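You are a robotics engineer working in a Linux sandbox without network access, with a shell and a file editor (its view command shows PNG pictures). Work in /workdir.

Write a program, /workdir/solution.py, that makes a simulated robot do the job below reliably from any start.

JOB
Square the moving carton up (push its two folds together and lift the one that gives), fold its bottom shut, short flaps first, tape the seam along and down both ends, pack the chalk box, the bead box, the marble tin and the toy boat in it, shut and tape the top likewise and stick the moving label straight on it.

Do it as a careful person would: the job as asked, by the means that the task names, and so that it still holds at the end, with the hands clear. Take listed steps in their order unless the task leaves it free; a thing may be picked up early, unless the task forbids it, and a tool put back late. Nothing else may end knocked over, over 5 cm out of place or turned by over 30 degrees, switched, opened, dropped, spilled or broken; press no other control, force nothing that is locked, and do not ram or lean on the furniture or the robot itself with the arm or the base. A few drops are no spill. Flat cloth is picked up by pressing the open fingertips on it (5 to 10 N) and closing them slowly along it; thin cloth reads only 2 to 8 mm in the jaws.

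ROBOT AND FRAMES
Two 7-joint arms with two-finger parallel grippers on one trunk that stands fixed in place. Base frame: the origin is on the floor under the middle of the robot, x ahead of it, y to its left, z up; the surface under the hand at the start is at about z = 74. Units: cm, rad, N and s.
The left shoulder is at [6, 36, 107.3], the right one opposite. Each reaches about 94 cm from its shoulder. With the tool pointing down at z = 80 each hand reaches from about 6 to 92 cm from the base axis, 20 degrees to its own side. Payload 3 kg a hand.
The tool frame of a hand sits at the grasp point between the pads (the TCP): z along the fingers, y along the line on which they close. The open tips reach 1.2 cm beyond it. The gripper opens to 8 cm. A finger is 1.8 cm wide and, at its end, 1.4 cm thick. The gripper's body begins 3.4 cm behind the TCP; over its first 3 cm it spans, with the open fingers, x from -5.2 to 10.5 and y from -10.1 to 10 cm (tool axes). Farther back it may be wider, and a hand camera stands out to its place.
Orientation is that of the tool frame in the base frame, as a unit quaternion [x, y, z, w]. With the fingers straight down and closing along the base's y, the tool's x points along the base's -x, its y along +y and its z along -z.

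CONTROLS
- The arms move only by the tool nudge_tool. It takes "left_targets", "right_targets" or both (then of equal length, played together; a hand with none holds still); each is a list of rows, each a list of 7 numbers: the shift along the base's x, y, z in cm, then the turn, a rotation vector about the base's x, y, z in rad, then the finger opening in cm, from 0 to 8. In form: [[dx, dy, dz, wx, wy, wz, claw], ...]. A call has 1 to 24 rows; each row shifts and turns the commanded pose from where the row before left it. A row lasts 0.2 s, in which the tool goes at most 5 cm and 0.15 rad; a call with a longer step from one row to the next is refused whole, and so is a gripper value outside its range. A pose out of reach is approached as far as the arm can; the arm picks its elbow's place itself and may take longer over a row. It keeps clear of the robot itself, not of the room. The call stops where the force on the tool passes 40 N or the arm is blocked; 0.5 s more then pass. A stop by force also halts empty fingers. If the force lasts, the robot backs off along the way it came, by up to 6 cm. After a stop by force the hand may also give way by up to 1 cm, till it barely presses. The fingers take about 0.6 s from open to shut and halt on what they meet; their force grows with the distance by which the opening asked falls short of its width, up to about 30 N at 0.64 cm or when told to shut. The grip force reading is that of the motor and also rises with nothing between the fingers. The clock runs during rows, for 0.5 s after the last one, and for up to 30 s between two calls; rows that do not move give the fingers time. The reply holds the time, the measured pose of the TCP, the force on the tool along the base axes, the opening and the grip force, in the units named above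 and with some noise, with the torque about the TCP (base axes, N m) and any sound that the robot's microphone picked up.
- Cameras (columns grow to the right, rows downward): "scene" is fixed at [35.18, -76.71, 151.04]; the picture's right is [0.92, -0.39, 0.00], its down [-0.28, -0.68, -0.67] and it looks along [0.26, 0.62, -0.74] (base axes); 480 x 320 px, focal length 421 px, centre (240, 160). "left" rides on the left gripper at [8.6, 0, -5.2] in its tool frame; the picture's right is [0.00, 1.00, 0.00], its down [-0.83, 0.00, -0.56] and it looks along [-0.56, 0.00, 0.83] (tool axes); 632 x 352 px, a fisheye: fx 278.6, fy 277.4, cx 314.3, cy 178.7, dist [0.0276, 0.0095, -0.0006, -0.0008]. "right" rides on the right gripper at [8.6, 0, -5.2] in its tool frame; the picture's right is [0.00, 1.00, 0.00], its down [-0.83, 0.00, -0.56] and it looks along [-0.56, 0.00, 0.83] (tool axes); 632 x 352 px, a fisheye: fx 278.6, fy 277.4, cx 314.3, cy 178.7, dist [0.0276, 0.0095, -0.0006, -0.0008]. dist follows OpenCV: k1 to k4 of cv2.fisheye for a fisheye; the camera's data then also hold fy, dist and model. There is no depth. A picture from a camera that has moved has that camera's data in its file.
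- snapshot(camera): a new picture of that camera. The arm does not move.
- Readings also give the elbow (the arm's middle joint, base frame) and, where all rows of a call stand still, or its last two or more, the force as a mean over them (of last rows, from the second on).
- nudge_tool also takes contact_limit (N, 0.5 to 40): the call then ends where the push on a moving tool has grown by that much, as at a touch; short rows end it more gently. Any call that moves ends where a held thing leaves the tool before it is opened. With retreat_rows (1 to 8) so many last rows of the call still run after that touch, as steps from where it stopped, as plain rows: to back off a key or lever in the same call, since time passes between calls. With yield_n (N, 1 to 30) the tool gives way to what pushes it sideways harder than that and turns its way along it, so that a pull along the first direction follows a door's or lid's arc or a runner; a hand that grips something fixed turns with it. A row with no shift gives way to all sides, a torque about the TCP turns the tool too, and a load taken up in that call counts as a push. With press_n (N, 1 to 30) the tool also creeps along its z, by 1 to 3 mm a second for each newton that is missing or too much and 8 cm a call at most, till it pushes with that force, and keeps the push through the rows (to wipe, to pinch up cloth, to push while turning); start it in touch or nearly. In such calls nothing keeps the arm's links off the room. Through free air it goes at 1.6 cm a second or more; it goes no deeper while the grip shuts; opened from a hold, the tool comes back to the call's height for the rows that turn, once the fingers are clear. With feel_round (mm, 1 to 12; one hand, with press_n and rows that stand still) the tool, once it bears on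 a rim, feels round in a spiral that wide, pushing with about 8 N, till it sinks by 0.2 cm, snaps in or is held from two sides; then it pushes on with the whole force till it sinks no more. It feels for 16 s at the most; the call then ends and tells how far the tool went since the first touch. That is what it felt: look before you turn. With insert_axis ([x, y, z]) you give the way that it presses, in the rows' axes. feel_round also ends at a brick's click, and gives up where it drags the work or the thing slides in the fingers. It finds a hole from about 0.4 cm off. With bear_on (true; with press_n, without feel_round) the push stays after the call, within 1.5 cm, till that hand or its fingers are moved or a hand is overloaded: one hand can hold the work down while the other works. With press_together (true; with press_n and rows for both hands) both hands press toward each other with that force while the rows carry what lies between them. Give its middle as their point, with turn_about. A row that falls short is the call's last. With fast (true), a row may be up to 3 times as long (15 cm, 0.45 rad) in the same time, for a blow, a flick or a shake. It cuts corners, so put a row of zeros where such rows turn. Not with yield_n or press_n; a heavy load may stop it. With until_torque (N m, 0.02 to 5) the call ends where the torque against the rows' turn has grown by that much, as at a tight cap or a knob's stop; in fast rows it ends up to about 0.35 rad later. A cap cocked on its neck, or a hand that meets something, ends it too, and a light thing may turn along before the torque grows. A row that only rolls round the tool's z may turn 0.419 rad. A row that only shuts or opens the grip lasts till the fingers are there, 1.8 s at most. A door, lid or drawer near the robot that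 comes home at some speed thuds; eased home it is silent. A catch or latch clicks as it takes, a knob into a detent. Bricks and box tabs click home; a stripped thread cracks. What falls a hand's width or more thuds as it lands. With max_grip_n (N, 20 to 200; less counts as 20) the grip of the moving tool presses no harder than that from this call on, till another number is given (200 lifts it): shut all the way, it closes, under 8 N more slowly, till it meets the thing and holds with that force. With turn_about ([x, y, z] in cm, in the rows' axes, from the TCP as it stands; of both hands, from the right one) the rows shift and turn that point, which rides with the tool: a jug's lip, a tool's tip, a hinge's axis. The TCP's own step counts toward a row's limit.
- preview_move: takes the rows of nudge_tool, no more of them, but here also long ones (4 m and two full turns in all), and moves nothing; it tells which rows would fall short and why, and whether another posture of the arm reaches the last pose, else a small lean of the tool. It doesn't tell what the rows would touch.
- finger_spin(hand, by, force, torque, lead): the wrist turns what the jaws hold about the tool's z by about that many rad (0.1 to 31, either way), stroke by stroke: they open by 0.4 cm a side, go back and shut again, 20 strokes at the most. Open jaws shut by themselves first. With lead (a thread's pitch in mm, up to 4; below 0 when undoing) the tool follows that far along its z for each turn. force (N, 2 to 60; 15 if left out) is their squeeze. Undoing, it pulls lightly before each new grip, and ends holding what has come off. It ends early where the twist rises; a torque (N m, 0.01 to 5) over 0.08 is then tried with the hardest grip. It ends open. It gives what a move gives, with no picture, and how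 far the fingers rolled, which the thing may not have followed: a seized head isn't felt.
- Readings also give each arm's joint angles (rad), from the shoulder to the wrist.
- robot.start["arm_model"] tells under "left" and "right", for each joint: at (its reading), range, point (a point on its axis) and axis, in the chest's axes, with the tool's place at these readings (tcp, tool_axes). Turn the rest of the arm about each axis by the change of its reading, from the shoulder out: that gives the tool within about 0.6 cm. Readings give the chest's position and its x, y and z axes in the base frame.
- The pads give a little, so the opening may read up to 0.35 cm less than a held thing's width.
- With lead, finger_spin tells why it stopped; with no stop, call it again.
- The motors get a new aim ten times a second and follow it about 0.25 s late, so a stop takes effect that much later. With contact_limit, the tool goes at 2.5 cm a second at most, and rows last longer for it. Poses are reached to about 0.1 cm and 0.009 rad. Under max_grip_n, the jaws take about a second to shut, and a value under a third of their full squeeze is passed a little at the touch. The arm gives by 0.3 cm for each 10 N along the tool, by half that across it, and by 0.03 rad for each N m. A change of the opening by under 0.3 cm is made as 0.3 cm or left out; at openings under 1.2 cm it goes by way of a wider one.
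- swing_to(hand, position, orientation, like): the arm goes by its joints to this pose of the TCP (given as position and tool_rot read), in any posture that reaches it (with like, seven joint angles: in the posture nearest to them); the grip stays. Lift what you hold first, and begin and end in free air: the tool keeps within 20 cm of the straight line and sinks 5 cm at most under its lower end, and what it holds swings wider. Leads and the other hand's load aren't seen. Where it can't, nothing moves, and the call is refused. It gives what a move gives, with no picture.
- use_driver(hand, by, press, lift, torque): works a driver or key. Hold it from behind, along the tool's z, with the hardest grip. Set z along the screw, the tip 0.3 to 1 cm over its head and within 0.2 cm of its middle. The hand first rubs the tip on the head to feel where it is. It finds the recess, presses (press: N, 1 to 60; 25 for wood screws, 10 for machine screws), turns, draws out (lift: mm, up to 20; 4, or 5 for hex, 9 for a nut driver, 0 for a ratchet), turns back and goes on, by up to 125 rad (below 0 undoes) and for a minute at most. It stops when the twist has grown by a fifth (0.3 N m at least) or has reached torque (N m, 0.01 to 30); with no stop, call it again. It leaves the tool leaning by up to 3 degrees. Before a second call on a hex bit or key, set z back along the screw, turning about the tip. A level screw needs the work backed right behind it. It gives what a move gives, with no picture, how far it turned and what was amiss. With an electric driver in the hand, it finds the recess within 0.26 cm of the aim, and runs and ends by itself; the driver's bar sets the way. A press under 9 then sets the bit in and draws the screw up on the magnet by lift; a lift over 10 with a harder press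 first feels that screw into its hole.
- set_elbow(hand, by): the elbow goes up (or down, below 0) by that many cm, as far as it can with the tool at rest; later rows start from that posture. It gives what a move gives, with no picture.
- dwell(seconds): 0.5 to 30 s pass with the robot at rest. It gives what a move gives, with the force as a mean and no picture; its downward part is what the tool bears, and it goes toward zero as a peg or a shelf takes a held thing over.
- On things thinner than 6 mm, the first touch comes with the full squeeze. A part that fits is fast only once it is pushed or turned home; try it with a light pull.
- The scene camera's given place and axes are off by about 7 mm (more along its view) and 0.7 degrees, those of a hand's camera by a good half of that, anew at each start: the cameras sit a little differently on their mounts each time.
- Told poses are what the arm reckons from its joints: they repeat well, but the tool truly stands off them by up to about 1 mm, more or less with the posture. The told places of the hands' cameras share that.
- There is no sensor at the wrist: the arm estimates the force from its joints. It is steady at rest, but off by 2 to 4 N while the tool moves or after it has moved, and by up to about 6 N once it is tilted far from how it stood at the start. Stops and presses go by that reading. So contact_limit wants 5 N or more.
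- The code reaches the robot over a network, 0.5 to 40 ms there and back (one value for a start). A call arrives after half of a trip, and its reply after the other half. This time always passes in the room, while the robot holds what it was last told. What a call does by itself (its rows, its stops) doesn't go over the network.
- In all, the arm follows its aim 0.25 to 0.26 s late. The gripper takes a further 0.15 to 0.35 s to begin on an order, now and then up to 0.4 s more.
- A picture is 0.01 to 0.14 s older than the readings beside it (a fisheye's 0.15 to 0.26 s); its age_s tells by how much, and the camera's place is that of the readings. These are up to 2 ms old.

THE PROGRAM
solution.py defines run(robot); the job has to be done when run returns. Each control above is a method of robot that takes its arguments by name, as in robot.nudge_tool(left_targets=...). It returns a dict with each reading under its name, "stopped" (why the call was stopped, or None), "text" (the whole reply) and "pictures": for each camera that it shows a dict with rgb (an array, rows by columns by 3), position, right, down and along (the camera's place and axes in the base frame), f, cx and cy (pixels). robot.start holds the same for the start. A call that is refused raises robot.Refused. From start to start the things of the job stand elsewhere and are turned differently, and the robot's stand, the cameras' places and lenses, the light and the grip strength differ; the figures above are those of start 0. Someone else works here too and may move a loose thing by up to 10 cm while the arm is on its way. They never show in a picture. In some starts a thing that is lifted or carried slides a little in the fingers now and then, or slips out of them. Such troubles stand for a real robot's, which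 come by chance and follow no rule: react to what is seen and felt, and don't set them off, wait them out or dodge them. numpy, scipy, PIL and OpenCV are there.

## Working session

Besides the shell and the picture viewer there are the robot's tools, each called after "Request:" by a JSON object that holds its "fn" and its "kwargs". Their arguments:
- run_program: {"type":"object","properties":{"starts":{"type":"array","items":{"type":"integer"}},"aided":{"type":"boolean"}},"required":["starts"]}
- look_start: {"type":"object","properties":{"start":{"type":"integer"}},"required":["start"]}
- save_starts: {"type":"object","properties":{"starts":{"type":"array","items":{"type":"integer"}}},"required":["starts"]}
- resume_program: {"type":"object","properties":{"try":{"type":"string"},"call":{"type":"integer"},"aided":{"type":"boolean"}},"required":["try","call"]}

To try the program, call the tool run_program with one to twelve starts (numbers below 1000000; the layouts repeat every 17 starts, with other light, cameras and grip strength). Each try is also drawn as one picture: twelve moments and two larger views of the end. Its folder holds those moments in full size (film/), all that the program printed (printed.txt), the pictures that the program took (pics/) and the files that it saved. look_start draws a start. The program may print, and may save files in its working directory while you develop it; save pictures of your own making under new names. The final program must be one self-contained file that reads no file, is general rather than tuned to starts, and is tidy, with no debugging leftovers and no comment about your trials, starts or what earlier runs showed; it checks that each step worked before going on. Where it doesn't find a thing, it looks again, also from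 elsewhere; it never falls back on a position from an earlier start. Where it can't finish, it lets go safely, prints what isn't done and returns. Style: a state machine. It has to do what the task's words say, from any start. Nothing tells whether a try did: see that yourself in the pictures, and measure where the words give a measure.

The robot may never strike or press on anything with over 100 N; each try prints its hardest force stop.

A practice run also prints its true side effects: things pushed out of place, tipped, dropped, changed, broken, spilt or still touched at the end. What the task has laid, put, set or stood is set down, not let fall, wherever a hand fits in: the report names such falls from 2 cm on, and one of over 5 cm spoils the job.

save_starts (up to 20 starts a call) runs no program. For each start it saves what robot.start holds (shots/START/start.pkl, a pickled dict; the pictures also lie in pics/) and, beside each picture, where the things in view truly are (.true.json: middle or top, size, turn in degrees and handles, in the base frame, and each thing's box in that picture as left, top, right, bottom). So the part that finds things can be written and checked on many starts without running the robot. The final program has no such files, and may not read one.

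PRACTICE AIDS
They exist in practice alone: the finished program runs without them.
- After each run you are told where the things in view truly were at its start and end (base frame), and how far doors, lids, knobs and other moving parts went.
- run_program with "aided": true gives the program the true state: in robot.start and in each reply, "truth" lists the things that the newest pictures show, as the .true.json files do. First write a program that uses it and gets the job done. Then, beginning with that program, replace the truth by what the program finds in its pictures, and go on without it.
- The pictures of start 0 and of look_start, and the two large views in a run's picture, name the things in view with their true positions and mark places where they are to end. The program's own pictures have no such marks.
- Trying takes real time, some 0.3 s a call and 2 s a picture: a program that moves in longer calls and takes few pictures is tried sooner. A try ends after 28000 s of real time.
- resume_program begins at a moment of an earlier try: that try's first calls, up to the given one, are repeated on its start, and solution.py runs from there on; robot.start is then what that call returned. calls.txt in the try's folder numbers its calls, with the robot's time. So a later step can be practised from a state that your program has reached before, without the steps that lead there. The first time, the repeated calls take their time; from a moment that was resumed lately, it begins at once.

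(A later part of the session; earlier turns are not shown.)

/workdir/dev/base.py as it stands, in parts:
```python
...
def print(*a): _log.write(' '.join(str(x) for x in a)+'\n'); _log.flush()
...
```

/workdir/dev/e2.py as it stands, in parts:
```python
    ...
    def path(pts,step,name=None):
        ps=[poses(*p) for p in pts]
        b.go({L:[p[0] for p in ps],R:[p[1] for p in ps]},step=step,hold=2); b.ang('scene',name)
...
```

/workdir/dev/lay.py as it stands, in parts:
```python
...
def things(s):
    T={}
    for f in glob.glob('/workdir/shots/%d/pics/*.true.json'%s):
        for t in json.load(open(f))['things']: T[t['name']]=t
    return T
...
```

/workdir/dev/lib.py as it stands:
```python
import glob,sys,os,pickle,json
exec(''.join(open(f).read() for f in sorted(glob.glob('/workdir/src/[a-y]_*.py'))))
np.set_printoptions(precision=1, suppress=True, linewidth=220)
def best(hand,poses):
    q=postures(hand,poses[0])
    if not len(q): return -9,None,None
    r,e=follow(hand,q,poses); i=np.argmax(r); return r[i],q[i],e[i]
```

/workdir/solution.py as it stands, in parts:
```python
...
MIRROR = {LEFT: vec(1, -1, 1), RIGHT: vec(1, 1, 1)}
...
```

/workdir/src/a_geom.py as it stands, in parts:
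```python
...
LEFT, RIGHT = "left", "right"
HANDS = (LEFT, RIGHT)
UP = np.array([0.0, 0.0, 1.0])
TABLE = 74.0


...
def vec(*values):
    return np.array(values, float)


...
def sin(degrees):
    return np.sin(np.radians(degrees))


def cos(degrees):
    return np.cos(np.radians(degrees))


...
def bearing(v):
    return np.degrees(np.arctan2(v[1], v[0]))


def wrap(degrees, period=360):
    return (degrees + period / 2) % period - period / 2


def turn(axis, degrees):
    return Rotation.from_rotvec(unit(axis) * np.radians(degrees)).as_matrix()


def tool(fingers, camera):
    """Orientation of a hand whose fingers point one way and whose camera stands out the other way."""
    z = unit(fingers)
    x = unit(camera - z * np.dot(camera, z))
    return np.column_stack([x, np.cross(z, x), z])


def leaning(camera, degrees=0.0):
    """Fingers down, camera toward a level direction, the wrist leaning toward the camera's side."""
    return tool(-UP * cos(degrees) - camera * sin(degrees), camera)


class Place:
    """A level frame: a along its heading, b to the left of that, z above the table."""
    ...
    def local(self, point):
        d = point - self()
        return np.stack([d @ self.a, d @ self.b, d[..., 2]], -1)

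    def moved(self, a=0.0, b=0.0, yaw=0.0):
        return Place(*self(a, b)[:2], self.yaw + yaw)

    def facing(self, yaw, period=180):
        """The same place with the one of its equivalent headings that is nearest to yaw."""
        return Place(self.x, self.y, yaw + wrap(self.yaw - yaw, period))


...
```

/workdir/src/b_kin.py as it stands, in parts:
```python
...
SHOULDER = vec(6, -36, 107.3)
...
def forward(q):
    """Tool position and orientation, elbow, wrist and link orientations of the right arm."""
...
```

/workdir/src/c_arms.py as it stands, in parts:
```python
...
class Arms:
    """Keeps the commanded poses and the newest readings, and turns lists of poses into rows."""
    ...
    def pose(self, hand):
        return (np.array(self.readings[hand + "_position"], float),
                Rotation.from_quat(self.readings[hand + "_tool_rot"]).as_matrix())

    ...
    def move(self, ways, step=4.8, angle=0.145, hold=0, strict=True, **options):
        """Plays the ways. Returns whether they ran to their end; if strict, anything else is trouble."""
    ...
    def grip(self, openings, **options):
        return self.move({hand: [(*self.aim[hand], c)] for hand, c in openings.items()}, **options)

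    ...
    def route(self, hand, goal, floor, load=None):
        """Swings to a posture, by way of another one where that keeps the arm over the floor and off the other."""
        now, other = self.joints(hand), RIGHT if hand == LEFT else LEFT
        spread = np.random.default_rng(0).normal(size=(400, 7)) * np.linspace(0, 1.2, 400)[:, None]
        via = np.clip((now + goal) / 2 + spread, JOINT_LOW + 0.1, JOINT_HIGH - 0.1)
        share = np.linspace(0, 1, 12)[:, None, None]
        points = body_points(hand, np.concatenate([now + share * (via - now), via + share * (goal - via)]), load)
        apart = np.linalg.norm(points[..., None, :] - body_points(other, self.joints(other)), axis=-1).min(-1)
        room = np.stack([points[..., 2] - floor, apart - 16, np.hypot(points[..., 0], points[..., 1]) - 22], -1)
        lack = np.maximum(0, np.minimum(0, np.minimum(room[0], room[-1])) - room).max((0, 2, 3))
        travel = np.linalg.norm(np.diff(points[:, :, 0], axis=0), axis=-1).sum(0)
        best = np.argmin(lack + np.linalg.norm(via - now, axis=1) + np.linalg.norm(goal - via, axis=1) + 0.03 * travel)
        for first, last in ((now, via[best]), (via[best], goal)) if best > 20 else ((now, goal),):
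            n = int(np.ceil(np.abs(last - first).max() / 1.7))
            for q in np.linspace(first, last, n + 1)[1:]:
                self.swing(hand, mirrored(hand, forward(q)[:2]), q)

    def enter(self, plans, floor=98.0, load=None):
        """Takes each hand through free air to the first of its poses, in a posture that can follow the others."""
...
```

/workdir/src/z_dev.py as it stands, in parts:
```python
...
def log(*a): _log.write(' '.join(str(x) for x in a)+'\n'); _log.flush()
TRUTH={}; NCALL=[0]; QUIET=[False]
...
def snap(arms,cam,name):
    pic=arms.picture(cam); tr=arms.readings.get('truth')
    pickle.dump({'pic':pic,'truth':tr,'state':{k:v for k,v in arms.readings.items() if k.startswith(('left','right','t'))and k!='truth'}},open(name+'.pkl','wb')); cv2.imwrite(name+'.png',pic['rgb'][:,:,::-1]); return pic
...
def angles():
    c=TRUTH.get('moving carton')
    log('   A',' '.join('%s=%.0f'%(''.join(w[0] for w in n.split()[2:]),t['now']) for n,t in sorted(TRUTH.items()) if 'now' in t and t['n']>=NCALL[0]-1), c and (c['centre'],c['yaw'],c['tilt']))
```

```bash
cd /workdir; cat > tmp/t.py <<'E'
exec(open('/workdir/dev/lib.py').read())
X,Y=vec(1,0,0),vec(0,1,0)
GT=turn(Y,-27)@np.diag([1.,-1,-1])
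def gun(F,a,z,ps):
    G=turn(F.b,ps)@np.column_stack([-UP,-F.a,F.b]); return F(a,0,z)-G@vec(19.05,-3.3,0),G@GT
def flip(F,side,sense,up0,inc,inc2,mid,h0,h1,top=19):
    out=[]
    for yaw,roll,i,z in [(0,0,inc,h0+10),(0,0,inc,h0),(1,0,inc2,h0+4)]+[(1,r,inc2*cos(r),top) for r in range(15,166,25)]+[(1,180,-inc2,h1+4),(1,180,-inc2,h1)]:
        G=F.moved(yaw=yaw*(mid-F.yaw)); n=side*G.a
        zz=-n*cos(i)-UP*sin(i); R=turn(G.a,sense*roll)@tool(zz,UP*up0+n*up0*.01)
        out.append((G(side*12.5,0,z),R))
    return out
for O in ((55,-10),(55,1),(58,1),(62,-4),(70,-4),(70,-10)):
  az=np.clip(bearing(vec(*O,0)-SHOULDER)+97-(O[0]-55)*.1,118,140); F=Place(*O,az); s=''
  for top in (17.9,11):
        lo=top<12
        p1=[gun(F,-16,top+8,-60),gun(F,-12.5,top-5,-60 if lo else -65),gun(F,-12.5,top+2,-75)]
        p2=[gun(F,-11,top+1,5),gun(F,11,top+1,22),gun(F,13,top,72),gun(F,12.5,top-5,72),gun(F,12.5,top-5,30),gun(F,18,top+5,30)]
        s+=' %5.2f %5.2f'%(best(RIGHT,p1)[0],best(RIGHT,p2)[0])
  print(O,'%.0f'%az,'tape',s)
  for inc,inc2,mid in ((40,35,95),(50,35,95),(60,35,95),(70,35,95),(60,35,88)):
    s=''
    for sense,u in ((1,-1),(-1,1)):
        s+=' | s%d '%sense
        for h,side in ((LEFT,1),(RIGHT,-1)):
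            s+=' '+h[0]+' %5.2f'%max(-1,best(h,flip(F,side,sense,u,inc,inc2,mid,11,6.8))[0])
    print('    ',inc,inc2,mid,s)
E
python3 tmp/t.py
```

```text
(55, -10) 125 tape   0.68  0.36  0.68  0.31
     40 35 95  | s1  l  0.08 r  0.45 | s-1  l  0.08 r  0.41
     50 35 95  | s1  l  0.22 r  0.45 | s-1  l  0.22 r  0.45
     60 35 95  | s1  l  0.11 r  0.45 | s-1  l  0.12 r  0.40
     70 35 95  | s1  l  0.09 r  0.46 | s-1  l -0.33 r  0.31
     60 35 88  | s1  l  0.10 r  0.46 | s-1  l  0.10 r  0.40
(55, 1) 134 tape   0.68  0.26  0.69  0.21
     40 35 95  | s1  l  0.10 r  0.47 | s-1  l -0.04 r  0.46
     50 35 95  | s1  l  0.04 r  0.49 | s-1  l  0.02 r  0.42
     60 35 95  | s1  l  0.17 r  0.49 | s-1  l  0.17 r  0.40
     70 35 95  | s1  l  0.09 r  0.48 | s-1  l -0.12 r  0.45
     60 35 88  | s1  l  0.17 r  0.53 | s-1  l  0.17 r  0.41
(58, 1) 132 tape   0.69  0.27  0.67  0.22
     40 35 95  | s1  l  0.09 r  0.47 | s-1  l  0.08 r  0.45
     50 35 95  | s1  l  0.18 r  0.50 | s-1  l  0.18 r  0.50
     60 35 95  | s1  l  0.18 r  0.50 | s-1  l  0.18 r  0.49
     70 35 95  | s1  l  0.13 r  0.49 | s-1  l -0.08 r  0.42
     60 35 88  | s1  l  0.17 r  0.51 | s-1  l  0.17 r  0.51
(62, -4) 126 tape   0.69  0.33  0.67  0.28
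     40 35 95  | s1  l  0.31 r  0.47 | s-1  l  0.31 r  0.48
     50 35 95  | s1  l  0.30 r  0.51 | s-1  l  0.30 r  0.49
     60 35 95  | s1  l  0.15 r  0.50 | s-1  l  0.09 r  0.50
     70 35 95  | s1  l  0.13 r  0.50 | s-1  l -0.03 r  0.45
     60 35 88  | s1  l  0.19 r  0.50 | s-1  l  0.09 r  0.47
(70, -4) 122 tape   0.69  0.32  0.67  0.27
     40 35 95  | s1  l  0.38 r  0.20 | s-1  l  0.41 r  0.21
     50 35 95  | s1  l  0.41 r  0.53 | s-1  l  0.27 r  0.56
     60 35 95  | s1  l  0.32 r  0.56 | s-1  l  0.24 r  0.54
     70 35 95  | s1  l  0.30 r  0.55 | s-1  l  0.09 r  0.54
     60 35 88  | s1  l  0.33 r  0.55 | s-1  l  0.24 r  0.54
(70, -10) 118 tape   0.70  0.40  0.71  0.33
     40 35 95  | s1  l  0.42 r  0.51 | s-1  l  0.41 r  0.53
     50 35 95  | s1  l  0.43 r  0.55 | s-1  l  0.33 r  0.53
     60 35 95  | s1  l  0.36 r  0.55 | s-1  l  0.22 r  0.53
     70 35 95  | s1  l  0.35 r  0.54 | s-1  l  0.05 r  0.55
     60 35 88  | s1  l  0.37 r  0.53 | s-1  l  0.22 r  0.51
```

```bash
cd /workdir; cat > tmp/t.py <<'E'
exec(open('/workdir/dev/lib.py').read())
def flip(F,side,inc,inc2,mid,h0=8.65,h1=9.2,top=20):
    out=[]
    for yaw,roll,i,z in [(0,0,inc,h0+10),(0,0,inc,h0),(1,0,inc,h0+5)]+[(1,r,inc*cos(r),top) for r in range(15,166,25)]+[(1,180,-inc2*.7,h1+5),(1,180,-inc2,h1),(1,180,-inc2,h1+10)]:
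        G=F.moved(yaw=yaw*(mid-F.yaw)); n=side*G.a
        zz=-n*cos(i)-UP*sin(i); R=turn(G.a,-roll)@tool(zz,UP)
        out.append((G(side*12.8,0,z),R))
    return out
for O in ((55,-10),(55,1),(58,-4),(58,1),(60,1),(62,-4),(70,-4),(70,-10)):
  az=np.clip(bearing(vec(*O,0)-SHOULDER)+95-(O[0]-55)*.1,118,140); F=Place(*O,az); s=''
  for inc,inc2,mid in ((35,58,95),(35,58,88),(30,58,100)):
    s+=' |'
    for h,side in ((LEFT,1),(RIGHT,-1)):
        r=best(h,flip(F,side,inc,inc2,mid)); s+=' '+h[0]+' %5.2f'%max(-1,r[0])
        if mid==95 and h==LEFT: q=r
  print(O,'%.0f'%az,s,q[1],q[2],forward(q[1])[2])
E
python3 tmp/t.py
```

```text
(55, -10) 123  | l  0.12 r  0.44 | l  0.12 r  0.45 | l  0.11 r  0.48 [-0.2  0.2  0.8  2.3  2.6  0.3  0.2] [ 0.1  0.2  0.5  2.3  0.8  0.5 -1.7] [ 19.5 -31.9 136.8]
(55, 1) 132  | l  0.03 r  0.45 | l  0.03 r  0.35 | l  0.06 r  0.50 [-1.1  0.2  1.6  2.5  2.7  0.3 -0. ] [-1.1  0.6  1.4  2.5 -0.1  0.4 -1.2] [ 16.7 -38.8 138. ]
(58, -4) 126  | l  0.17 r  0.46 | l  0.17 r  0.46 | l  0.15 r  0.48 [-0.5  0.3  1.1  2.4  2.5  0.3  0.2] [-0.5  0.3  0.9  2.3  0.5  0.4 -1.6] [ 20.2 -35.8 136.7]
(58, 1) 130  | l  0.16 r  0.46 | l  0.16 r  0.37 | l  0.18 r  0.50 [-0.9  0.3  1.4  2.5  2.6  0.3  0.1] [-0.9  0.5  1.2  2.3  0.2  0.4 -1.4] [ 18.7 -38.7 137.3]
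(60, 1) 129  | l  0.23 r  0.48 | l  0.23 r  0.40 | l  0.25 r  0.50 [-0.8  0.3  1.3  2.4  2.5  0.3  0.1] [-0.9  0.5  1.2  2.3  0.1  0.4 -1.3] [ 20.7 -39.9 136.2]
(62, -4) 124  | l  0.35 r  0.48 | l  0.35 r  0.49 | l  0.28 r  0.53 [-0.6  0.5  1.1  2.2  2.4  0.2  0.1] [-0.5  0.5  1.   2.2  0.2  0.5 -1.4] [ 24.6 -39.1 133.9]
(70, -4) 120  | l  0.54 r -1.00 | l  0.49 r -1.00 | l  0.49 r -0.39 [-0.5  0.6  1.   2.   1.7  0.1  0.6] [-0.4  0.7  0.8  1.9  0.1  0.6 -1.3] [ 29.  -40.  130.1]
(70, -10) 118  | l  0.55 r  0.45 | l  0.53 r  0.44 | l  0.48 r -0.02 [-0.3  0.6  0.9  1.9  1.7  0.1  0.7] [-0.1  0.6  0.6  1.8  0.3  0.6 -1.3] [ 30.1 -35.7 129.4]
```

```bash
cd /workdir; cat > tmp/t.py <<'E'
exec(open('/workdir/dev/lib.py').read())
def standup(T,O,gam=10):
    # T: grip point place on the crease (a = e1)
    R0=turn(T.a,-gam)@tool(T.b,np.cross(UP,T.b)*SG)
    c=T(0,0,14.8); end=O(6,-7.675,17.5); dy=O.yaw-180-T.yaw
    def hand(c,a,back=0,yaw=0):
        R=turn(UP,yaw)@turn(T.a,-a)@R0; return c-(5.8+back)*R[:,2],R
    return [hand(c+12*UP,0,5),hand(c,0,5),hand(c,0),hand(c+4*UP,10),hand(c*.7+end*.3+9*UP,30),hand(end+6*UP,60,yaw=dy/3),hand(end+3*UP,82,yaw=dy),hand(end,80,yaw=dy)]
for SG in (1,-1):
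 for x in (50,54,58,66):
  for yaw in (-90,-105):
    s=''
    for y in (-16,-12,-6,0,6):
        O=Place(max(58,x+3),np.clip(y,-10,1),127); s+=' %5.2f'%best(LEFT,standup(Place(x-5,y,yaw),O))[0]
    print(SG,x,yaw,s)
E
python3 tmp/t.py; python3 - <<'E'
import sys; sys.path.insert(0,'/workdir/dev')
from lay import *
T=things(5)
for n,t in T.items(): print(n,{k:v for k,v in t.items() if k not in('name','box')})
E
```

```text
1 50 -90   0.22  0.29  0.40  0.33  0.15
1 50 -105   0.36  0.41  0.30  0.12 -0.37
1 54 -90   0.27  0.35  0.46  0.36  0.19
1 54 -105   0.37  0.37  0.32  0.18  0.04
1 58 -90   0.31  0.39  0.47  0.41  0.26
1 58 -105   0.34  0.31  0.24  0.17  0.04
1 66 -90   0.34  0.40  0.40  0.36  0.30
1 66 -105   0.30  0.24  0.16  0.08 -0.01
-1 50 -90   0.22  0.28  0.39  0.33  0.15
-1 50 -105   0.35  0.35  0.29  0.12 -0.37
-1 54 -90   0.27  0.34  0.45  0.37  0.19
-1 54 -105   0.34  0.33  0.27  0.18  0.03
-1 58 -90   0.31  0.39  0.44  0.39  0.25
-1 58 -105   0.27  0.26  0.22  0.12  0.03
-1 66 -90   0.31  0.31  0.30  0.25  0.23
-1 66 -105   0.13  0.13  0.08  0.01 -0.07
moving carton {'centre': [53.4, -5.2, 74.2], 'size': [22.0, 10.1, 0.4], 'yaw': -92.0, 'tilt': 0, 'foot_top_z': [74.0, 74.3]}
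chalk box {'centre': [66.5, 39.9, 76.4], 'size': [9.2, 5.4, 2.6], 'yaw': 172.0, 'tilt': 0, 'foot_top_z': [75.1, 77.7]}
moving carton inside {'top': [48.9, -5.1, 81.8], 'size': [20.8, 13.8], 'yaw': -92.0}
bead box {'centre': [44.7, 33.2, 76.8], 'size': [7.8, 5.0, 3.4], 'yaw': 172.0, 'tilt': 0, 'foot_top_z': [75.1, 78.5]}
marble tin {'centre': [54.9, 32.6, 76.8], 'size': [5.4, 5.4, 3.5], 'yaw': 85.0, 'tilt': 0, 'foot_top_z': [75.1, 78.6]}
toy boat {'centre': [51.0, 41.6, 77.0], 'size': [10.2, 4.0, 3.9], 'yaw': 171.0, 'tilt': 0, 'foot_top_z': [75.1, 79.0]}
moving label {'centre': [63.4, -58.9, 82.6], 'size': [7.6, 11.4, 0.0], 'yaw': -91.0, 'tilt': 0, 'foot_top_z': [82.5, 82.7]}
moving carton back top flap {'centre': [61.8, -20.5, 75.1], 'handles': [[64.8, -20.6, 75.1]], 'moves': 'turns', 'axis': [0.03, 1.0, 0.0], 'pivot': [58.0, -20.4, 75.1], 'now': 0.0, 'shut_open': [90.0, 0.0]}
moving carton back wall {'centre': [52.9, -20.2, 75.1], 'moves': 'turns', 'axis': [-1.0, 0.03, 0.0], 'pivot': [52.6, -31.2, 74.9], 'now': 178.0, 'shut_open': [90.0, 0.0]}
red tape gun {'centre': [56.6, -42.5, 78.0], 'size': [30.7, 12.5, 5.8], 'yaw': -1.0, 'tilt': 0, 'foot_top_z': [75.1, 80.9], 'handles': [[47.2, -44.0, 78.0]]}
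moving carton back bottom flap {'centre': [44.0, -20.0, 75.1], 'handles': [[41.0, -23.4, 75.1]], 'moves': 'turns', 'axis': [-0.03, -1.0, 0.0], 'pivot': [47.9, -20.1, 75.1], 'now': 0.0, 'shut_open': [90.0, 0.0]}
moving carton front top flap {'centre': [62.2, -5.5, 74.2], 'handles': [[65.2, -5.6, 74.2]], 'moves': 'turns', 'axis': [-0.03, -1.0, 0.0], 'pivot': [58.4, -5.4, 74.2], 'now': 0.0, 'shut_open': [90.0, 0.0]}
small yellow play board {'centre': [56.1, 31.1, 74.5], 'size': [30.0, 35.0, 1.1], 'yaw': 85.0, 'tilt': 0, 'foot_top_z': [74.0, 75.1]}
moving carton left top flap {'centre': [62.0, -2.0, 74.8], 'handles': [[64.9, -2.1, 74.8]], 'moves': 'turns', 'axis': [0.03, 1.0, -0.03], 'pivot': [58.1, -1.9, 74.8], 'now': 0.0, 'shut_open': [90.0, 0.0]}
moving carton left wall {'centre': [53.5, -1.7, 74.8], 'moves': 'turns', 'axis': [-1.0, 0.03, 0.0], 'pivot': [53.2, -9.2, 74.9], 'now': 2.0, 'shut_open': [90.0, 0.0]}
small brown play board {'centre': [56.6, -51.0, 74.5], 'size': [30.0, 35.0, 1.1], 'yaw': -91.0, 'tilt': 0, 'foot_top_z': [74.0, 75.1]}
```

```bash
cd /workdir; cat > src/p_job.py <<'E'


# ---------------------------------------------------------------- the job

def touching(point, axes, edge, opening=0.0):
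    """The pose that brings a point of the hand, given in the tool's axes, to a place."""
    return point - axes @ edge, axes, opening


def folding(crease, outward, angle, reach, lean=0.0):
    """Shut fingers against the outside of a flap that is folded inward by an angle from upright."""
    along, face = UP * cos(angle) - outward * sin(angle), outward * cos(angle) + UP * sin(angle)
    if angle + lean < 0:
        return touching(crease + FLAP * along + CARD * face, leaning(outward, lean), vec(-0.9, 0, 1.2 - FLAP + reach))
    return touching(crease + reach * along + CARD * face, leaning(outward, lean),
                    vec(-0.9 if angle + lean < 90 else 0.9, 0, 1.2))


def raised(pose, shift):
    return (pose[0] + shift, *pose[1:])


def steps(first, last, size):
    return np.linspace(first, last, int(abs(last - first) / size) + 2)


class Job:
    """Each state is a method that does one step, checks it and returns the name of the next state."""

    def __init__(self, robot):
        self.arms = Arms(robot)
        self.eyes = Eyes(self.arms)
        self.bottom_up = True

    @property
    def rim(self):
        """Height of the creases that are uppermost."""
        return FLAP + WALL if self.bottom_up else WALL + 0.5

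    def rest(self, hand):
        side = Y if hand == LEFT else -Y
        return vec(self.work.x - 8, self.work.y, 112) + 30 * side, leaning(side)

    def survey(self):
        poses = {hand: (vec(46, 22, 116) * -MIRROR[hand] * vec(-1, 1, -1), leaning(-X, -12)) for hand in HANDS}
        self.arms.enter({hand: [poses[hand]] for hand in HANDS})
        self.flat, self.front, self.lane = self.eyes.survey()
        low, high = self.lane
        x, y = max(self.front + 10, 58), np.clip(-4, low + 18, max(low + 18, high - 17))
        self.work = Place(x, y, bearing(vec(x, y, 0) - SHOULDER) + 95 - (x - 55) * 0.15)
        return "place_flat"

    def place_flat(self):
        """Slides the flat carton to where a finger fits beside each fold."""
        arms, (low, high) = self.arms, self.lane
        goal = Place(self.front + 5, low + 18.5 + np.clip((high - low - 37) / 2, FINGER_ROOM, 5), -90)
        swing = wrap(goal.yaw - self.flat.yaw)
        way = [self.flat]
        if abs(swing) > 8:
            turning = Place(goal.x, max(goal.y, low + 23), self.flat.yaw)
            way += [turning, turning.moved(yaw=swing)]
        lacking = goal.y + 18.5 + FINGER_ROOM + 0.2 - high
        way += [goal.moved(a=-lacking), goal] if lacking > 0 else [goal]

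        def on(place, height):
            return place(0, 0, height + 1.2), leaning(-place.b), 8

        over = {LEFT: (goal(-24, 0, 26), leaning(Y, -10), 5), RIGHT: (goal(20, -1.3, 26), leaning(Y), 5)}
        arms.enter({LEFT: [raised(over[LEFT], 8 * Y), over[LEFT]],
                    RIGHT: [on(self.flat, 14), *(on(place, 0) for place in way), over[RIGHT]]})
        arms.move({RIGHT: [on(self.flat, 2)]})
        arms.move({RIGHT: [on(self.flat, 0.55)]}, step=0.4)
        arms.move({RIGHT: [on(place, 0.55) for place in way[1:]]}, step=1.2, angle=0.07, hold=1)
        arms.move({LEFT: [arms.aim[LEFT], over[LEFT]], RIGHT: [on(goal, 14), over[RIGHT]]})
        self.flat, self.lane = self.eyes.flat(goal)
        return "open_up"

    def open_up(self):
        """Pushes the two folds together, so that the right one rises, and takes it on past square."""
        arms, start = self.arms, self.flat.moved(a=-18.5)
        slide = np.clip(12 - (self.lane[1] - start.y), 0, 10)
        ahead = max(0, 54 - start.x)
        upright = leaning(-start.a)
        hull = np.array([[-3.2, 0, -3.4], [-5.2, 0, -4], [-5.2, 0, -7.5]]) - vec(-0.9, 0, 1.2)

        def poses(angle, squeeze, lower=0.0, share=0.0):
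            at = start.moved(a=slide * share, b=ahead * share - 1.3)
            lean = np.interp(angle * (share > 0), [45, 75], [0, 24])
            axes, height = leaning(-at.a, lean), 0.15 + 2.3 * sin(lean)
            face = UP * cos(angle) - at.a * sin(angle)
            clear = ((at(-CARD * sin(angle), 0, height) + hull @ axes.T - at(0, 0, CARD)) @ face).min() - CARD
            left = -CARD * sin(angle) + min(0, clear) / sin(angle)
            right = 22 + 15 * cos(angle) + CARD * sin(angle) + lower * np.tan(np.radians(max(0, angle - 90)))
            return (touching(at(left + squeeze, 0, height), axes, vec(-0.9, 0, 1.2), 5),
                    touching(at(right - squeeze, 0, 0.28 + 15 * sin(angle) - lower), turn(at.b, 5) @ upright,
                             vec(0.9, 0, 1.2), 5))

        def play(stages, **options):
            arms.move(dict(zip(HANDS, zip(*(poses(*stage) for stage in stages)))), **options)

        beside = poses(2, -0.4)
        arms.move({hand: [raised(pose, 9 * UP), raised(pose, 2 * UP)] for hand, pose in zip(HANDS, beside)})
        play([(2, -0.4), (2, 0)], step=0.7)
        play([(2, 1.1), (5, 1.1)], step=0.13)
        play([(10, 0.8), (15, 0.55), (25, 0.35), (35, 0.2), (42, 0.1), (35, 0), (25, 0), (14, -0.3), (12, -0.8),
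              (12, -0.8, 1.8), (14, 0, 1.8), (20, 0.2, 1.8), (30, 0.2, 1.8)], step=0.8)
        play([(angle, 0.15, 1.8, np.interp(angle, [30, 70], [0, 1])) for angle in range(35, 116, 5)]
             + [(angle, 0, 1.8, 1) for angle in (115, 105, 95, 85)] + [(78, -1, 1.8, 1)], step=1.0)
        fold = start.moved(a=slide, b=ahead)
        arms.move({LEFT: [raised(arms.aim[LEFT], 12 * UP), (fold(-8, 0, 32), leaning(Y, -10))],
                   RIGHT: [raised(arms.aim[RIGHT], 8 * UP + 3 * start.a), self.rest(RIGHT)]})
        self.tube, self.shear = self.eyes.tube(fold)
        return "stand_up"

    def stand_up(self):
        """Takes the upper bottom flap and sets the carton on its top flaps."""
        arms, tube, work, shear = self.arms, self.tube, self.work, self.shear
        crease = tube(11 + 15 * cos(shear) - PINCH, -WALL / 2, CARD * 1.5 + 15 * sin(shear))
        end = work(PINCH - 7.5 * cos(shear), -7.675 * sin(shear), self.rim)
        swing = wrap(work.yaw + 180 - tube.yaw)

        def holding(point, pitch, yaw=0.0, back=0.0, opening=0):
            axes = turn(UP, yaw) @ turn(tube.a, -pitch) @ tool(tube.b, -tube.a)
            return point - (5.8 + back) * axes[:, 2], axes, opening

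        reach = [holding(crease + 12 * UP, 10, 0, 5, 5), holding(crease, 10, 0, 5, 5), holding(crease, 10, 0, 0, 5)]
        lift = [holding(crease + 4 * UP, 20), holding(0.7 * crease + 0.3 * end + 9 * UP, 40),
                holding(end + 6 * UP, 70, swing / 3), holding(end + 3 * UP, 92, swing)]
        arms.enter({LEFT: reach + lift})
        arms.move({LEFT: reach[1:]}, step=3)
        arms.grip({LEFT: 0})
        arms.move({LEFT: lift}, step=3, angle=0.12)
        arms.move({LEFT: [holding(end + 0.1 * UP, 90, swing)]}, step=1)
        return "square"

    def square(self):
        """Holds both long flaps, shears the walls past square and back, and bends these flaps outward."""
        arms, work = self.arms, self.work
        sides = {LEFT: 1, RIGHT: -1}

        def pinching(hand, box, shear, bend=0.0, opening=0):
            crease = box(sides[hand] * (PINCH - 7.5 * cos(shear)), -sides[hand] * 7.675 * sin(shear), self.rim + 0.1)
            tilt = turn(box.a, sides[hand] * bend)
            return crease + 5.8 * tilt @ UP, tilt @ leaning(sides[hand] * box.a), opening

        def both(stages):
            return {hand: [pinching(hand, work, *stage) for stage in stages] for hand in HANDS}

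        above = raised(pinching(RIGHT, work, self.shear, 0, 5), 12 * UP - 6 * work.a)
        arms.enter({RIGHT: [above, pinching(RIGHT, work, 70), pinching(RIGHT, work, 90, 55)]})
        box, shear = self.eyes.box(RIGHT, work, self.rim, self.shear)
        take = pinching(RIGHT, box, shear, 0, 5)
        arms.move({RIGHT: [raised(take, 6 * UP), take]}, step=3)
        arms.grip({RIGHT: 0})
        arms.move(both([(s,) for s in [*steps(shear, 132, 8), 132, 132, *steps(132, 90, 8)]]), step=2)
        arms.move(both([(90, bend) for bend in (15, 30, 45, 55, 55, 40, 25)]))
        arms.grip({hand: 5 for hand in HANDS})
        arms.move({hand: [raised(arms.aim[hand], -5 * arms.aim[hand][1][:, 2]),
                          (work(sides[hand] * 14, 0, self.rim + 16), leaning(sides[hand] * work.a), 0)] for hand in HANDS})
        self.box, self.shear = self.eyes.box(LEFT, work, self.rim, 90)
        return "fold_short"

    def fold_short(self):
        arms, box = self.arms, self.box
        outward = {LEFT: box.a, RIGHT: -box.a}

        def at(hand, angle):
            return folding(box(0, 0, self.rim + 0.1) + 11 * outward[hand], outward[hand], angle,
                           np.interp(angle, [0, 60, 100, 130], [6, 5, 4, 3.2]))

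        first = 0 if self.bottom_up else -60
        arms.move({hand: [raised(at(hand, first), 2 * outward[hand] + z * UP) for z in (6, 0)] for hand in HANDS})
        arms.move({hand: [at(hand, angle) for angle in [*steps(first, 130, 9), 130, *steps(130, 70, 15)]]
                   for hand in HANDS}, step=1.5)
        arms.move({hand: [raised(arms.aim[hand], 10 * UP + 5 * outward[hand])] for hand in HANDS})
        self.eyes.box(LEFT, box, self.rim, 90)
        return "fold_long"

    def fold_long(self):
        """The right hand holds the short flaps down till the first long flap covers them."""
        arms, box = self.arms, self.box
        outward = {LEFT: -box.b, RIGHT: box.b}
        first = -28 if self.bottom_up else -60

        def at(hand, angle):
            return folding(box(0, 0, self.rim + 0.2) + 7.5 * outward[hand], outward[hand], angle,
                           np.interp(angle, [0, 60, 100], [6, 4.5, 4]), np.interp(angle, [0, 60], [0, 28]))

        def beside(hand, height):
            return raised(at(hand, first), 2 * outward[hand] + height * UP)

        def holding(height):
            return box(0, 4.3, self.rim + 1.4 + height), leaning(box.b), 8

        arms.enter({LEFT: [beside(LEFT, 12), at(LEFT, 0), at(LEFT, 92)], RIGHT: [holding(14), at(RIGHT, 92)]})
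        arms.move({LEFT: [beside(LEFT, 0)], RIGHT: [holding(4)]})
        arms.move({RIGHT: [holding(-0.5)]}, step=1.2)
        arms.move({LEFT: [at(LEFT, angle) for angle in steps(first, 65, 9)]}, step=1.2)
        arms.move({RIGHT: [holding(3), holding(11), beside(RIGHT, 8), beside(RIGHT, 0)]}, step=3)
        arms.move({LEFT: [at(LEFT, angle) for angle in steps(65, 92, 9)]}, step=1.2)
        arms.move({RIGHT: [at(RIGHT, angle) for angle in steps(first, 92, 9)]}, step=1.2, hold=2)
        arms.move({hand: [raised(arms.aim[hand], 4 * UP + outward[hand])] for hand in HANDS}, step=1.5)
        arms.move({LEFT: [raised(arms.aim[LEFT], 8 * UP), (box(10, 0, self.rim + 20), leaning(box.a))],
                   RIGHT: [raised(arms.aim[RIGHT], 8 * UP), self.rest(RIGHT)]})
        self.box, self.shear = self.eyes.box(LEFT, box, self.rim, 90)
        return "take_gun"
E
python3 - <<'E'
import re
s=open('/workdir/src/a_geom.py').read()
s=s.replace('''UP = np.array([0.0, 0.0, 1.0])
TABLE = 74.0
''','''X, Y, UP = np.eye(3)
TABLE = 74.0
WALL, FLAP, CARD = 10.1, 7.4, 0.35      # the carton is 22 by 15 inside
PINCH = 7.5                             # where a long flap is held, from its middle
FINGER_ROOM = 2.6
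''')
open('/workdir/src/a_geom.py','w').write(s)
s=open('/workdir/src/c_arms.py').read()
s=s.replace("n = int(np.ceil(np.abs(last - first).max() / 1.7))","n = int(np.ceil(np.abs(last - first).max() / 2.5))")
open('/workdir/src/c_arms.py','w').write(s)
E
cat > dev/aided.py <<'E'
class Eyes:
    def __init__(s,arms): s.arms=arms
    def see(s,hand,tag):
        snap(s.arms,hand,'%03d_%s_%s'%(NCALL[0]+1,tag,hand[0]))
    def all(s,tag,hands=HANDS):
        for h in hands: s.see(h,tag)
        angles()
    def _flat(s):
        c=TRUTH['moving carton']; return Place(*c['centre'][:2],c['yaw']).moved(7.5)
    def _lane(s):
        B,Yl=TRUTH['small brown play board'],TRUTH['small yellow play board']; front=B['centre'][0]-17.5; out=[]
        for t,sg in ((B,1),(Yl,-1)):
            P=Place(*t['centre'][:2],t['yaw']); h=np.array(t['size'][:2])/2; u=np.linspace(-1,1,80)
            pts=np.array([P(a*h[0],b*h[1]) for a in u for b in (-1,1)]+[P(a*h[0],b*h[1]) for b in u for a in (-1,1)])
            out.append(sg*(sg*pts[pts[:,0]<front+18,1]).max())
        log('   lane',np.round(out,1),'front',front); return front,tuple(out)
    def survey(s):
        s.all('survey'); return s._flat(),*s._lane()
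    def flat(s,goal):
        s.all('flat'); F=s._flat(); log('   flat err',goal.local(F()),F.yaw-goal.yaw); return F,s._lane()[1]
    def shear(s):
        a,b=TRUTH['moving carton left wall'],TRUTH['moving carton back wall']
        return a['now'] if a['n']>=b['n'] else 180-b['now']
    def tube(s,fold):
        s.all('tube',[LEFT]); F=s._flat().moved(-18.5); log('   tube err',fold.local(F()),F.yaw-fold.yaw); return F,s.shear()
    def box(s,hand,prior,rim,shear):
        s.all('box',[hand]); c=TRUTH['moving carton']; th=s.shear(); t=TRUTH['moving carton inside']
        F=Place(*c['centre'][:2],c['yaw']).facing(prior.yaw); sg=np.sign(F.local(vec(*t['top']))[1])
        F=F.moved(-7.5*cos(th),sg*7.675*sin(th)); log('   box err',prior.local(F()),'%.1f'%(F.yaw-prior.yaw),th,F.local(vec(*t['top'])),t['n']==NCALL[0]); return F,th
E
cat > dev/main.py <<'E'

def run(robot):
    import base64
    job=Job(robot); state='survey'
    for t in robot.start.get('truth') or []: TRUTH[t['name']]=dict(t,n=0)
    if CHECK:
        ck=pickle.loads(base64.b64decode(CHECK)); state=ck['state']; NCALL[0]=ck['n']; TRUTH.update(ck['truth'])
        un=lambda v:Place(*v[1:]) if isinstance(v,tuple) and len(v)==4 and isinstance(v[0],str) and v[0]=='Place' else {k:un(x) for k,x in v.items()} if isinstance(v,dict) else v
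        job.__dict__.update(un(ck['job'])); job.arms.aim,job.arms.claw=ck['aim'],ck['claw']; job.eyes.__dict__.update(un(ck['eyes']))
    else: pickle.dump(robot.start,open('start.pkl','wb'))
    pk=lambda v:('Place',v.x,v.y,v.yaw) if isinstance(v,Place) else {k:pk(x) for k,x in v.items() if k not in('arms','eyes')} if isinstance(v,dict) else v
    while state:
        log('==',state,NCALL[0],'%.0fs'%job.arms.readings['t'])
        pickle.dump(dict(state=state,n=NCALL[0],truth=TRUTH,job=pk(job.__dict__),eyes=pk(job.eyes.__dict__),aim=job.arms.aim,claw=job.arms.claw),open('ck_%03d_%s.pkl'%(NCALL[0],state),'wb'))
        if state==STOP or not hasattr(job,state): break
        try: state=job.step(state) if hasattr(job,'step') else getattr(job,state)()
        except Exception: log(traceback.format_exc()[-900:]); break
E
cat > dev/mk.py <<'E'
#!/usr/bin/env python3
# mk.py [stop=STATE] [from=RUN:STATE[:k]] [extra files]
import sys,glob,base64,os,py_compile
os.chdir('/workdir'); o=dict(a.split('=') for a in sys.argv[1:] if '=' in a); extra=[a for a in sys.argv[1:] if '=' not in a]
ck=''
if 'from' in o:
    r,st,*k=o['from'].split(':'); d=glob.glob('runs/%s*'%r)[0]; f=sorted(glob.glob(d+'/ck_*_%s.pkl'%st),key=lambda f:int(os.path.basename(f).split('_')[1]))[int(k[0]) if k else -1]
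    ck=base64.b64encode(open(f,'rb').read()).decode(); print('resume',os.path.basename(d),int(os.path.basename(f).split('_')[1]))
src=''.join(open(f).read() for f in sorted(glob.glob('src/[a-y]_*.py'))+['src/z_dev.py']+extra+['dev/main.py'])
open('solution.py','w').write(src+'\nSTOP=%r\nCHECK=%r\n'%(o.get('stop'),ck)); py_compile.compile('solution.py',doraise=True)
E
chmod +x dev/mk.py; dev/mk.py dev/aided.py
```

```text
(no output)
```

Request:
{"fn": "run_program", "kwargs": {"starts": [0,3,8,9], "aided": true}}

```text
start 0: the program ran to its end; ended at 10 s after 6 calls; force stops 0; side effects: none; picture: runs/043_start0/film.png
truly, at the start (base frame, cm): moving carton middle [61.4, -2.2, 74.2], turned -95.0 degrees; chalk box middle [51.7, 17.0, 76.4], turned -4.0 degrees; moving carton inside top [56.9, -1.8, 81.8], turned -95.0 degrees; bead box middle [72.8, 25.5, 76.8], turned -4.0 degrees; marble tin middle [62.6, 25.2, 76.8], turned -91.0 degrees; toy boat middle [67.3, 16.6, 77.0], turned -5.0 degrees; moving label middle [68.9, -52.4, 82.6], turned -91.0 degrees; small yellow play board middle [61.4, 26.6, 74.5], turned -91.0 degrees; moving carton back bottom flap middle [51.1, -16.3, 75.1], turned to 0.0 degrees (shut 90.0, open 0.0); moving carton back wall middle [60.0, -17.1, 75.1], turned to 178.0 degrees (shut 90.0, open 0.0); moving carton right bottom flap middle [51.2, -19.8, 74.4], turned to -0.0 degrees (shut 90.0, open 0.0); moving carton right wall middle [59.6, -20.7, 74.4], turned to 2.0 degrees (shut 90.0, open 0.0); moving carton front bottom flap middle [52.5, -1.4, 74.2], turned to 0.0 degrees (shut 90.0, open 0.0); moving carton back top flap middle [68.8, -18.0, 75.1], turned to 0.0 degrees (shut 90.0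, open 0.0); moving carton left bottom flap middle [53.3, 2.1, 74.8], turned to 0.0 degrees (shut 90.0, open 0.0); moving carton left wall middle [61.7, 1.3, 74.8], turned to 2.0 degrees (shut 90.0, open 0.0)
truly, at the end (base frame, cm): chalk box middle [51.7, 17.0, 76.4], turned -4.0 degrees; moving carton inside top [56.9, -1.8, 81.8], turned -95.0 degrees; bead box middle [72.8, 25.5, 76.8], turned -4.0 degrees; marble tin middle [62.6, 25.2, 76.8], turned -91.0 degrees; toy boat middle [67.3, 16.6, 77.0], turned -5.0 degrees; moving label middle [68.9, -52.4, 82.6], turned -91.0 degrees; moving carton back bottom flap middle [51.1, -16.3, 75.1], turned to 0.0 degrees (shut 90.0, open 0.0); moving carton right bottom flap middle [51.2, -19.8, 74.4], turned to -0.0 degrees (shut 90.0, open 0.0); moving carton back wall middle [60.0, -17.1, 75.1], turned to 178.0 degrees (shut 90.0, open 0.0); moving carton right wall middle [59.6, -20.7, 74.4], turned to 2.0 degrees (shut 90.0, open 0.0); small yellow play board middle [61.4, 26.6, 74.5], turned -91.0 degrees; red tape gun middle [62.2, -35.9, 78.0], turned -1.0 degrees
truly, parts that move: moving carton back bottom flap turns from 90 (shut) to 0 (open) degrees: 0 at the start, 0 to 0 on the way, 0 at the end; moving carton back wall turns from 90 (shut) to 0 (open) degrees: 178 at the start, 178 to 178 on the way, 178 at the end; moving carton right bottom flap turns from 90 (shut) to 0 (open) degrees: -0 at the start, -0 to -0 on the way, -0 at the end; moving carton right wall turns from 90 (shut) to 0 (open) degrees: 2 at the start, 2 to 2 on the way, 2 at the end; moving carton front bottom flap turns from 90 (shut) to 0 (open) degrees: 0 at the start, 0 to 0 on the way, 0 at the end; moving carton back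 top flap turns from 90 (shut) to 0 (open) degrees: 0 at the start, 0 to 0 on the way, 0 at the end; moving carton left bottom flap turns from 90 (shut) to 0 (open) degrees: 0 at the start, 0 to 0 on the way, 0 at the end; moving carton left wall turns from 90 (shut) to 0 (open) degrees: 2 at the start, 2 to 2 on the way, 2 at the end

start 3: the program ran to its end; ended at 32 s after 17 calls; force stops 1, the hardest at 41 N; side effects: toys board is still touched; picture: runs/043_start3/film.png
truly, at the start (base frame, cm): moving carton middle [65.5, 13.1, 74.2], turned -96.0 degrees; chalk box middle [52.5, 32.3, 76.4], turned -3.0 degrees; moving carton inside top [61.1, 13.5, 81.8], turned -96.0 degrees; bead box middle [73.5, 41.0, 76.8], turned -3.0 degrees; marble tin middle [63.3, 40.6, 76.8], turned -90.0 degrees; toy boat middle [68.1, 32.0, 77.0], turned -4.0 degrees; moving label middle [70.0, -37.1, 82.6], turned -92.0 degrees; red tape gun middle [63.5, -20.5, 78.0], turned -2.0 degrees; small yellow play board middle [62.0, 42.0, 74.5], turned -90.0 degrees; moving carton left bottom flap middle [57.4, 17.4, 74.8], turned to 0.0 degrees (shut 90.0, open 0.0); moving carton back top flap middle [72.9, -2.7, 75.1], turned to 0.0 degrees (shut 90.0, open 0.0); moving carton back wall middle [64.1, -1.9, 75.1], turned to 178.0 degrees (shut 90.0, open 0.0); small brown play board middle [63.3, -29.1, 74.5], turned -92.0 degrees; moving carton front bottom flap middle [56.7, 13.9, 74.2], turned to 0.0 degrees (shut 90.0, open 0.0); label feeder middle [72.6, -37.2, 78.8], turned -92.0 degrees; moving carton left wall middle [65.9, 16.6, 74.8], turned to 2.0 degrees (shut 90.0, open 0.0)
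truly, at the end (base frame, cm): moving carton middle [52.6, 15.3, 74.2], turned -93.0 degrees; chalk box middle [52.4, 32.5, 76.4], turned -3.0 degrees; moving carton inside top [48.1, 15.5, 81.8], turned -93.0 degrees; bead box middle [73.4, 41.1, 76.8], turned -4.0 degrees; marble tin middle [63.2, 40.8, 76.8], turned -90.0 degrees; toy boat middle [67.9, 32.1, 77.0], turned -5.0 degrees; moving label middle [70.0, -37.1, 82.6], turned -92.0 degrees; moving carton left wall middle [52.7, 18.8, 74.8], turned to 2.0 degrees (shut 90.0, open 0.0); moving carton left bottom flap middle [44.3, 19.2, 74.8], turned to 0.0 degrees (shut 90.0, open 0.0); moving carton left top flap middle [61.2, 18.4, 74.8], turned to -0.0 degrees (shut 90.0, open 0.0); moving carton back wall middle [51.9, 0.3, 75.1], turned to 178.0 degrees (shut 90.0, open 0.0); moving carton front bottom flap middle [43.7, 15.7, 74.2], turned to 0.1 degrees (shut 90.0, open 0.0); moving carton back bottom flap middle [43.0, 0.7, 75.1], turned to 0.0 degrees (shut 90.0, open 0.0); moving carton front top flap middle [61.5, 14.9, 74.2], turned to 0.2 degrees (shut 90.0, open 0.0); moving carton back top flap middle [60.8, -0.1, 75.1], turned to 0.0 degrees (shut 90.0, open 0.0); red tape gun middle [63.5, -20.5, 78.0], turned -2.0 degrees
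truly, parts that move: moving carton left bottom flap turns from 90 (shut) to 0 (open) degrees: 0 at the start, 0 to 0 on the way, 0 at the end; moving carton back top flap turns from 90 (shut) to 0 (open) degrees: 0 at the start, 0 to 0 on the way, 0 at the end; moving carton back wall turns from 90 (shut) to 0 (open) degrees: 178 at the start, 178 to 178 on the way, 178 at the end; moving carton front bottom flap turns from 90 (shut) to 0 (open) degrees: 0 at the start, 0 to 0.1 on the way, 0.1 at the end; moving carton left wall turns from 90 (shut) to 0 (open) degrees: 2 at the start, 2 to 2 on the way, 2 at the end; moving carton back bottom flap turns from 90 (shut) to 0 (open) degrees: 0 at the start, 0 to 0 on the way, 0 at the end; moving carton front top flap turns from 90 (shut) to 0 (open) degrees: 0 at the start, 0 to 0.2 on the way, 0.2 at the end; moving carton left top flap turns from 90 (shut) to 0 (open) degrees: 0 at the start, 0 to 0 on the way, -0 at the end

start 8: the program ran to its end; ended at 10 s after 6 calls; force stops 0; side effects: none; picture: runs/043_start8/film.png
truly, at the start (base frame, cm): moving carton middle [71.0, -7.5, 74.2], turned -90.0 degrees; chalk box middle [83.8, 19.6, 76.4], turned 84.0 degrees; moving carton inside top [66.5, -7.5, 81.8], turned -90.0 degrees; bead box middle [76.2, 41.0, 76.8], turned 84.0 degrees; marble tin middle [76.1, 30.8, 76.8], turned -3.0 degrees; toy boat middle [84.9, 35.1, 77.0], turned 83.0 degrees; moving label middle [79.0, -59.8, 82.6], turned -90.0 degrees; moving carton back bottom flap middle [62.1, -22.5, 75.1], turned to 0.0 degrees (shut 90.0, open 0.0); moving carton back wall middle [71.0, -22.5, 75.1], turned to 178.0 degrees (shut 90.0, open 0.0); small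 yellow play board middle [74.6, 29.6, 74.5], turned -3.0 degrees; moving carton front bottom flap middle [62.1, -7.5, 74.2], turned to 0.0 degrees (shut 90.0, open 0.0); moving carton left bottom flap middle [62.5, -4.0, 74.8], turned to 0.0 degrees (shut 90.0, open 0.0); moving carton left wall middle [71.0, -4.0, 74.8], turned to 2.0 degrees (shut 90.0, open 0.0); moving carton back top flap middle [79.9, -22.5, 75.1], turned to 0.0 degrees (shut 90.0, open 0.0); moving carton front top flap middle [79.9, -7.5, 74.2], turned to 0.0 degrees (shut 90.0, open 0.0); moving carton left top flap middle [79.5, -4.0, 74.8], turned to 0.0 degrees (shut 90.0, open 0.0)
truly, at the end (base frame, cm): chalk box middle [83.8, 19.6, 76.4], turned 84.0 degrees; moving carton inside top [66.5, -7.5, 81.8], turned -90.0 degrees; bead box middle [76.2, 41.0, 76.8], turned 84.0 degrees; marble tin middle [76.1, 30.8, 76.8], turned -3.0 degrees; toy boat middle [84.9, 35.1, 77.0], turned 83.0 degrees; moving label middle [79.0, -59.8, 82.6], turned -90.0 degrees; moving carton back bottom flap middle [62.1, -22.5, 75.1], turned to 0.0 degrees (shut 90.0, open 0.0)
truly, parts that move: moving carton back bottom flap turns from 90 (shut) to 0 (open) degrees: 0 at the start, 0 to 0 on the way, 0 at the end; moving carton back wall turns from 90 (shut) to 0 (open) degrees: 178 at the start, 178 to 178 on the way, 178 at the end; moving carton front bottom flap turns from 90 (shut) to 0 (open) degrees: 0 at the start, 0 to 0 on the way, 0 at the end; moving carton left bottom flap turns from 90 (shut) to 0 (open) degrees: 0 at the start, 0 to 0 on the way, 0 at the end; moving carton left wall turns from 90 (shut) to 0 (open) degrees: 2 at the start, 2 to 2 on the way, 2 at the end; moving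 carton back top flap turns from 90 (shut) to 0 (open) degrees: 0 at the start, 0 to 0 on the way, 0 at the end; moving carton front top flap turns from 90 (shut) to 0 (open) degrees: 0 at the start, 0 to 0 on the way, 0 at the end; moving carton left top flap turns from 90 (shut) to 0 (open) degrees: 0 at the start, 0 to 0 on the way, 0 at the end

start 9: the program ran to its end; ended at 10 s after 6 calls; force stops 0; side effects: none; picture: runs/043_start9/film.png
truly, at the start (base frame, cm): moving carton middle [51.9, -3.7, 74.2], turned -13.0 degrees; chalk box middle [47.4, 18.8, 76.4], turned -3.0 degrees; moving carton inside top [50.9, -8.1, 81.8], turned -13.0 degrees; bead box middle [68.4, 27.4, 76.8], turned -3.0 degrees; marble tin middle [58.2, 27.1, 76.8], turned -90.0 degrees; toy boat middle [63.0, 18.4, 77.0], turned -4.0 degrees; moving label middle [67.0, -53.0, 82.6], turned -89.0 degrees; moving carton left bottom flap middle [46.6, -11.2, 74.8], turned to 0.0 degrees (shut 90.0, open 0.0); moving carton front bottom flap middle [49.9, -12.4, 74.2], turned to 0.0 degrees (shut 90.0, open 0.0); moving carton left wall middle [48.5, -2.9, 74.8], turned to 2.0 degrees (shut 90.0, open 0.0); moving carton back bottom flap middle [64.5, -15.8, 75.1], turned to 0.0 degrees (shut 90.0, open 0.0); moving carton back wall middle [66.5, -7.1, 75.1], turned to 178.0 degrees (shut 90.0, open 0.0); moving carton left top flap middle [50.4, 5.3, 74.8], turned to 0.0 degrees (shut 90.0, open 0.0); red tape gun middle [59.7, -36.7, 78.0], turned 1.0 degrees; moving carton front top flap middle [53.9, 4.9, 74.2], turned to 0.0 degrees (shut 90.0, open 0.0); small yellow play board middle [56.9, 28.5, 74.5], turned -90.0 degrees
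truly, at the end (base frame, cm): chalk box middle [47.4, 18.8, 76.4], turned -3.0 degrees; moving carton inside top [50.9, -8.1, 81.8], turned -13.0 degrees; bead box middle [68.4, 27.4, 76.8], turned -3.0 degrees; marble tin middle [58.2, 27.1, 76.8], turned -90.0 degrees; toy boat middle [63.0, 18.4, 77.0], turned -4.0 degrees; moving label middle [67.0, -53.0, 82.6], turned -89.0 degrees; moving carton left bottom flap middle [46.6, -11.2, 74.8], turned to 0.0 degrees (shut 90.0, open 0.0); moving carton front bottom flap middle [49.9, -12.4, 74.2], turned to 0.0 degrees (shut 90.0, open 0.0); small yellow play board middle [56.9, 28.5, 74.5], turned -90.0 degrees; red tape gun middle [59.7, -36.7, 78.0], turned 1.0 degrees; moving carton left top flap middle [50.4, 5.3, 74.8], turned to 0.0 degrees (shut 90.0, open 0.0)
truly, parts that move: moving carton left bottom flap turns from 90 (shut) to 0 (open) degrees: 0 at the start, 0 to 0 on the way, 0 at the end; moving carton front bottom flap turns from 90 (shut) to 0 (open) degrees: 0 at the start, 0 to 0 on the way, 0 at the end; moving carton left wall turns from 90 (shut) to 0 (open) degrees: 2 at the start, 2 to 2 on the way, 2 at the end; moving carton back bottom flap turns from 90 (shut) to 0 (open) degrees: 0 at the start, 0 to 0 on the way, 0 at the end; moving carton back wall turns from 90 (shut) to 0 (open) degrees: 178 at the start, 178 to 178 on the way, 178 at the end; moving carton left top flap turns from 90 (shut) to 0 (open) degrees: 0 at the start, 0 to 0 on the way, 0 at the end; moving carton front top flap turns from 90 (shut) to 0 (open) degrees: 0 at the start, 0 to 0 on the way, 0 at the end; moving carton back top flap turns from 90 (shut) to 0 (open) degrees: 0 at the start, 0 to 0 on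 the way, 0 at the end
```

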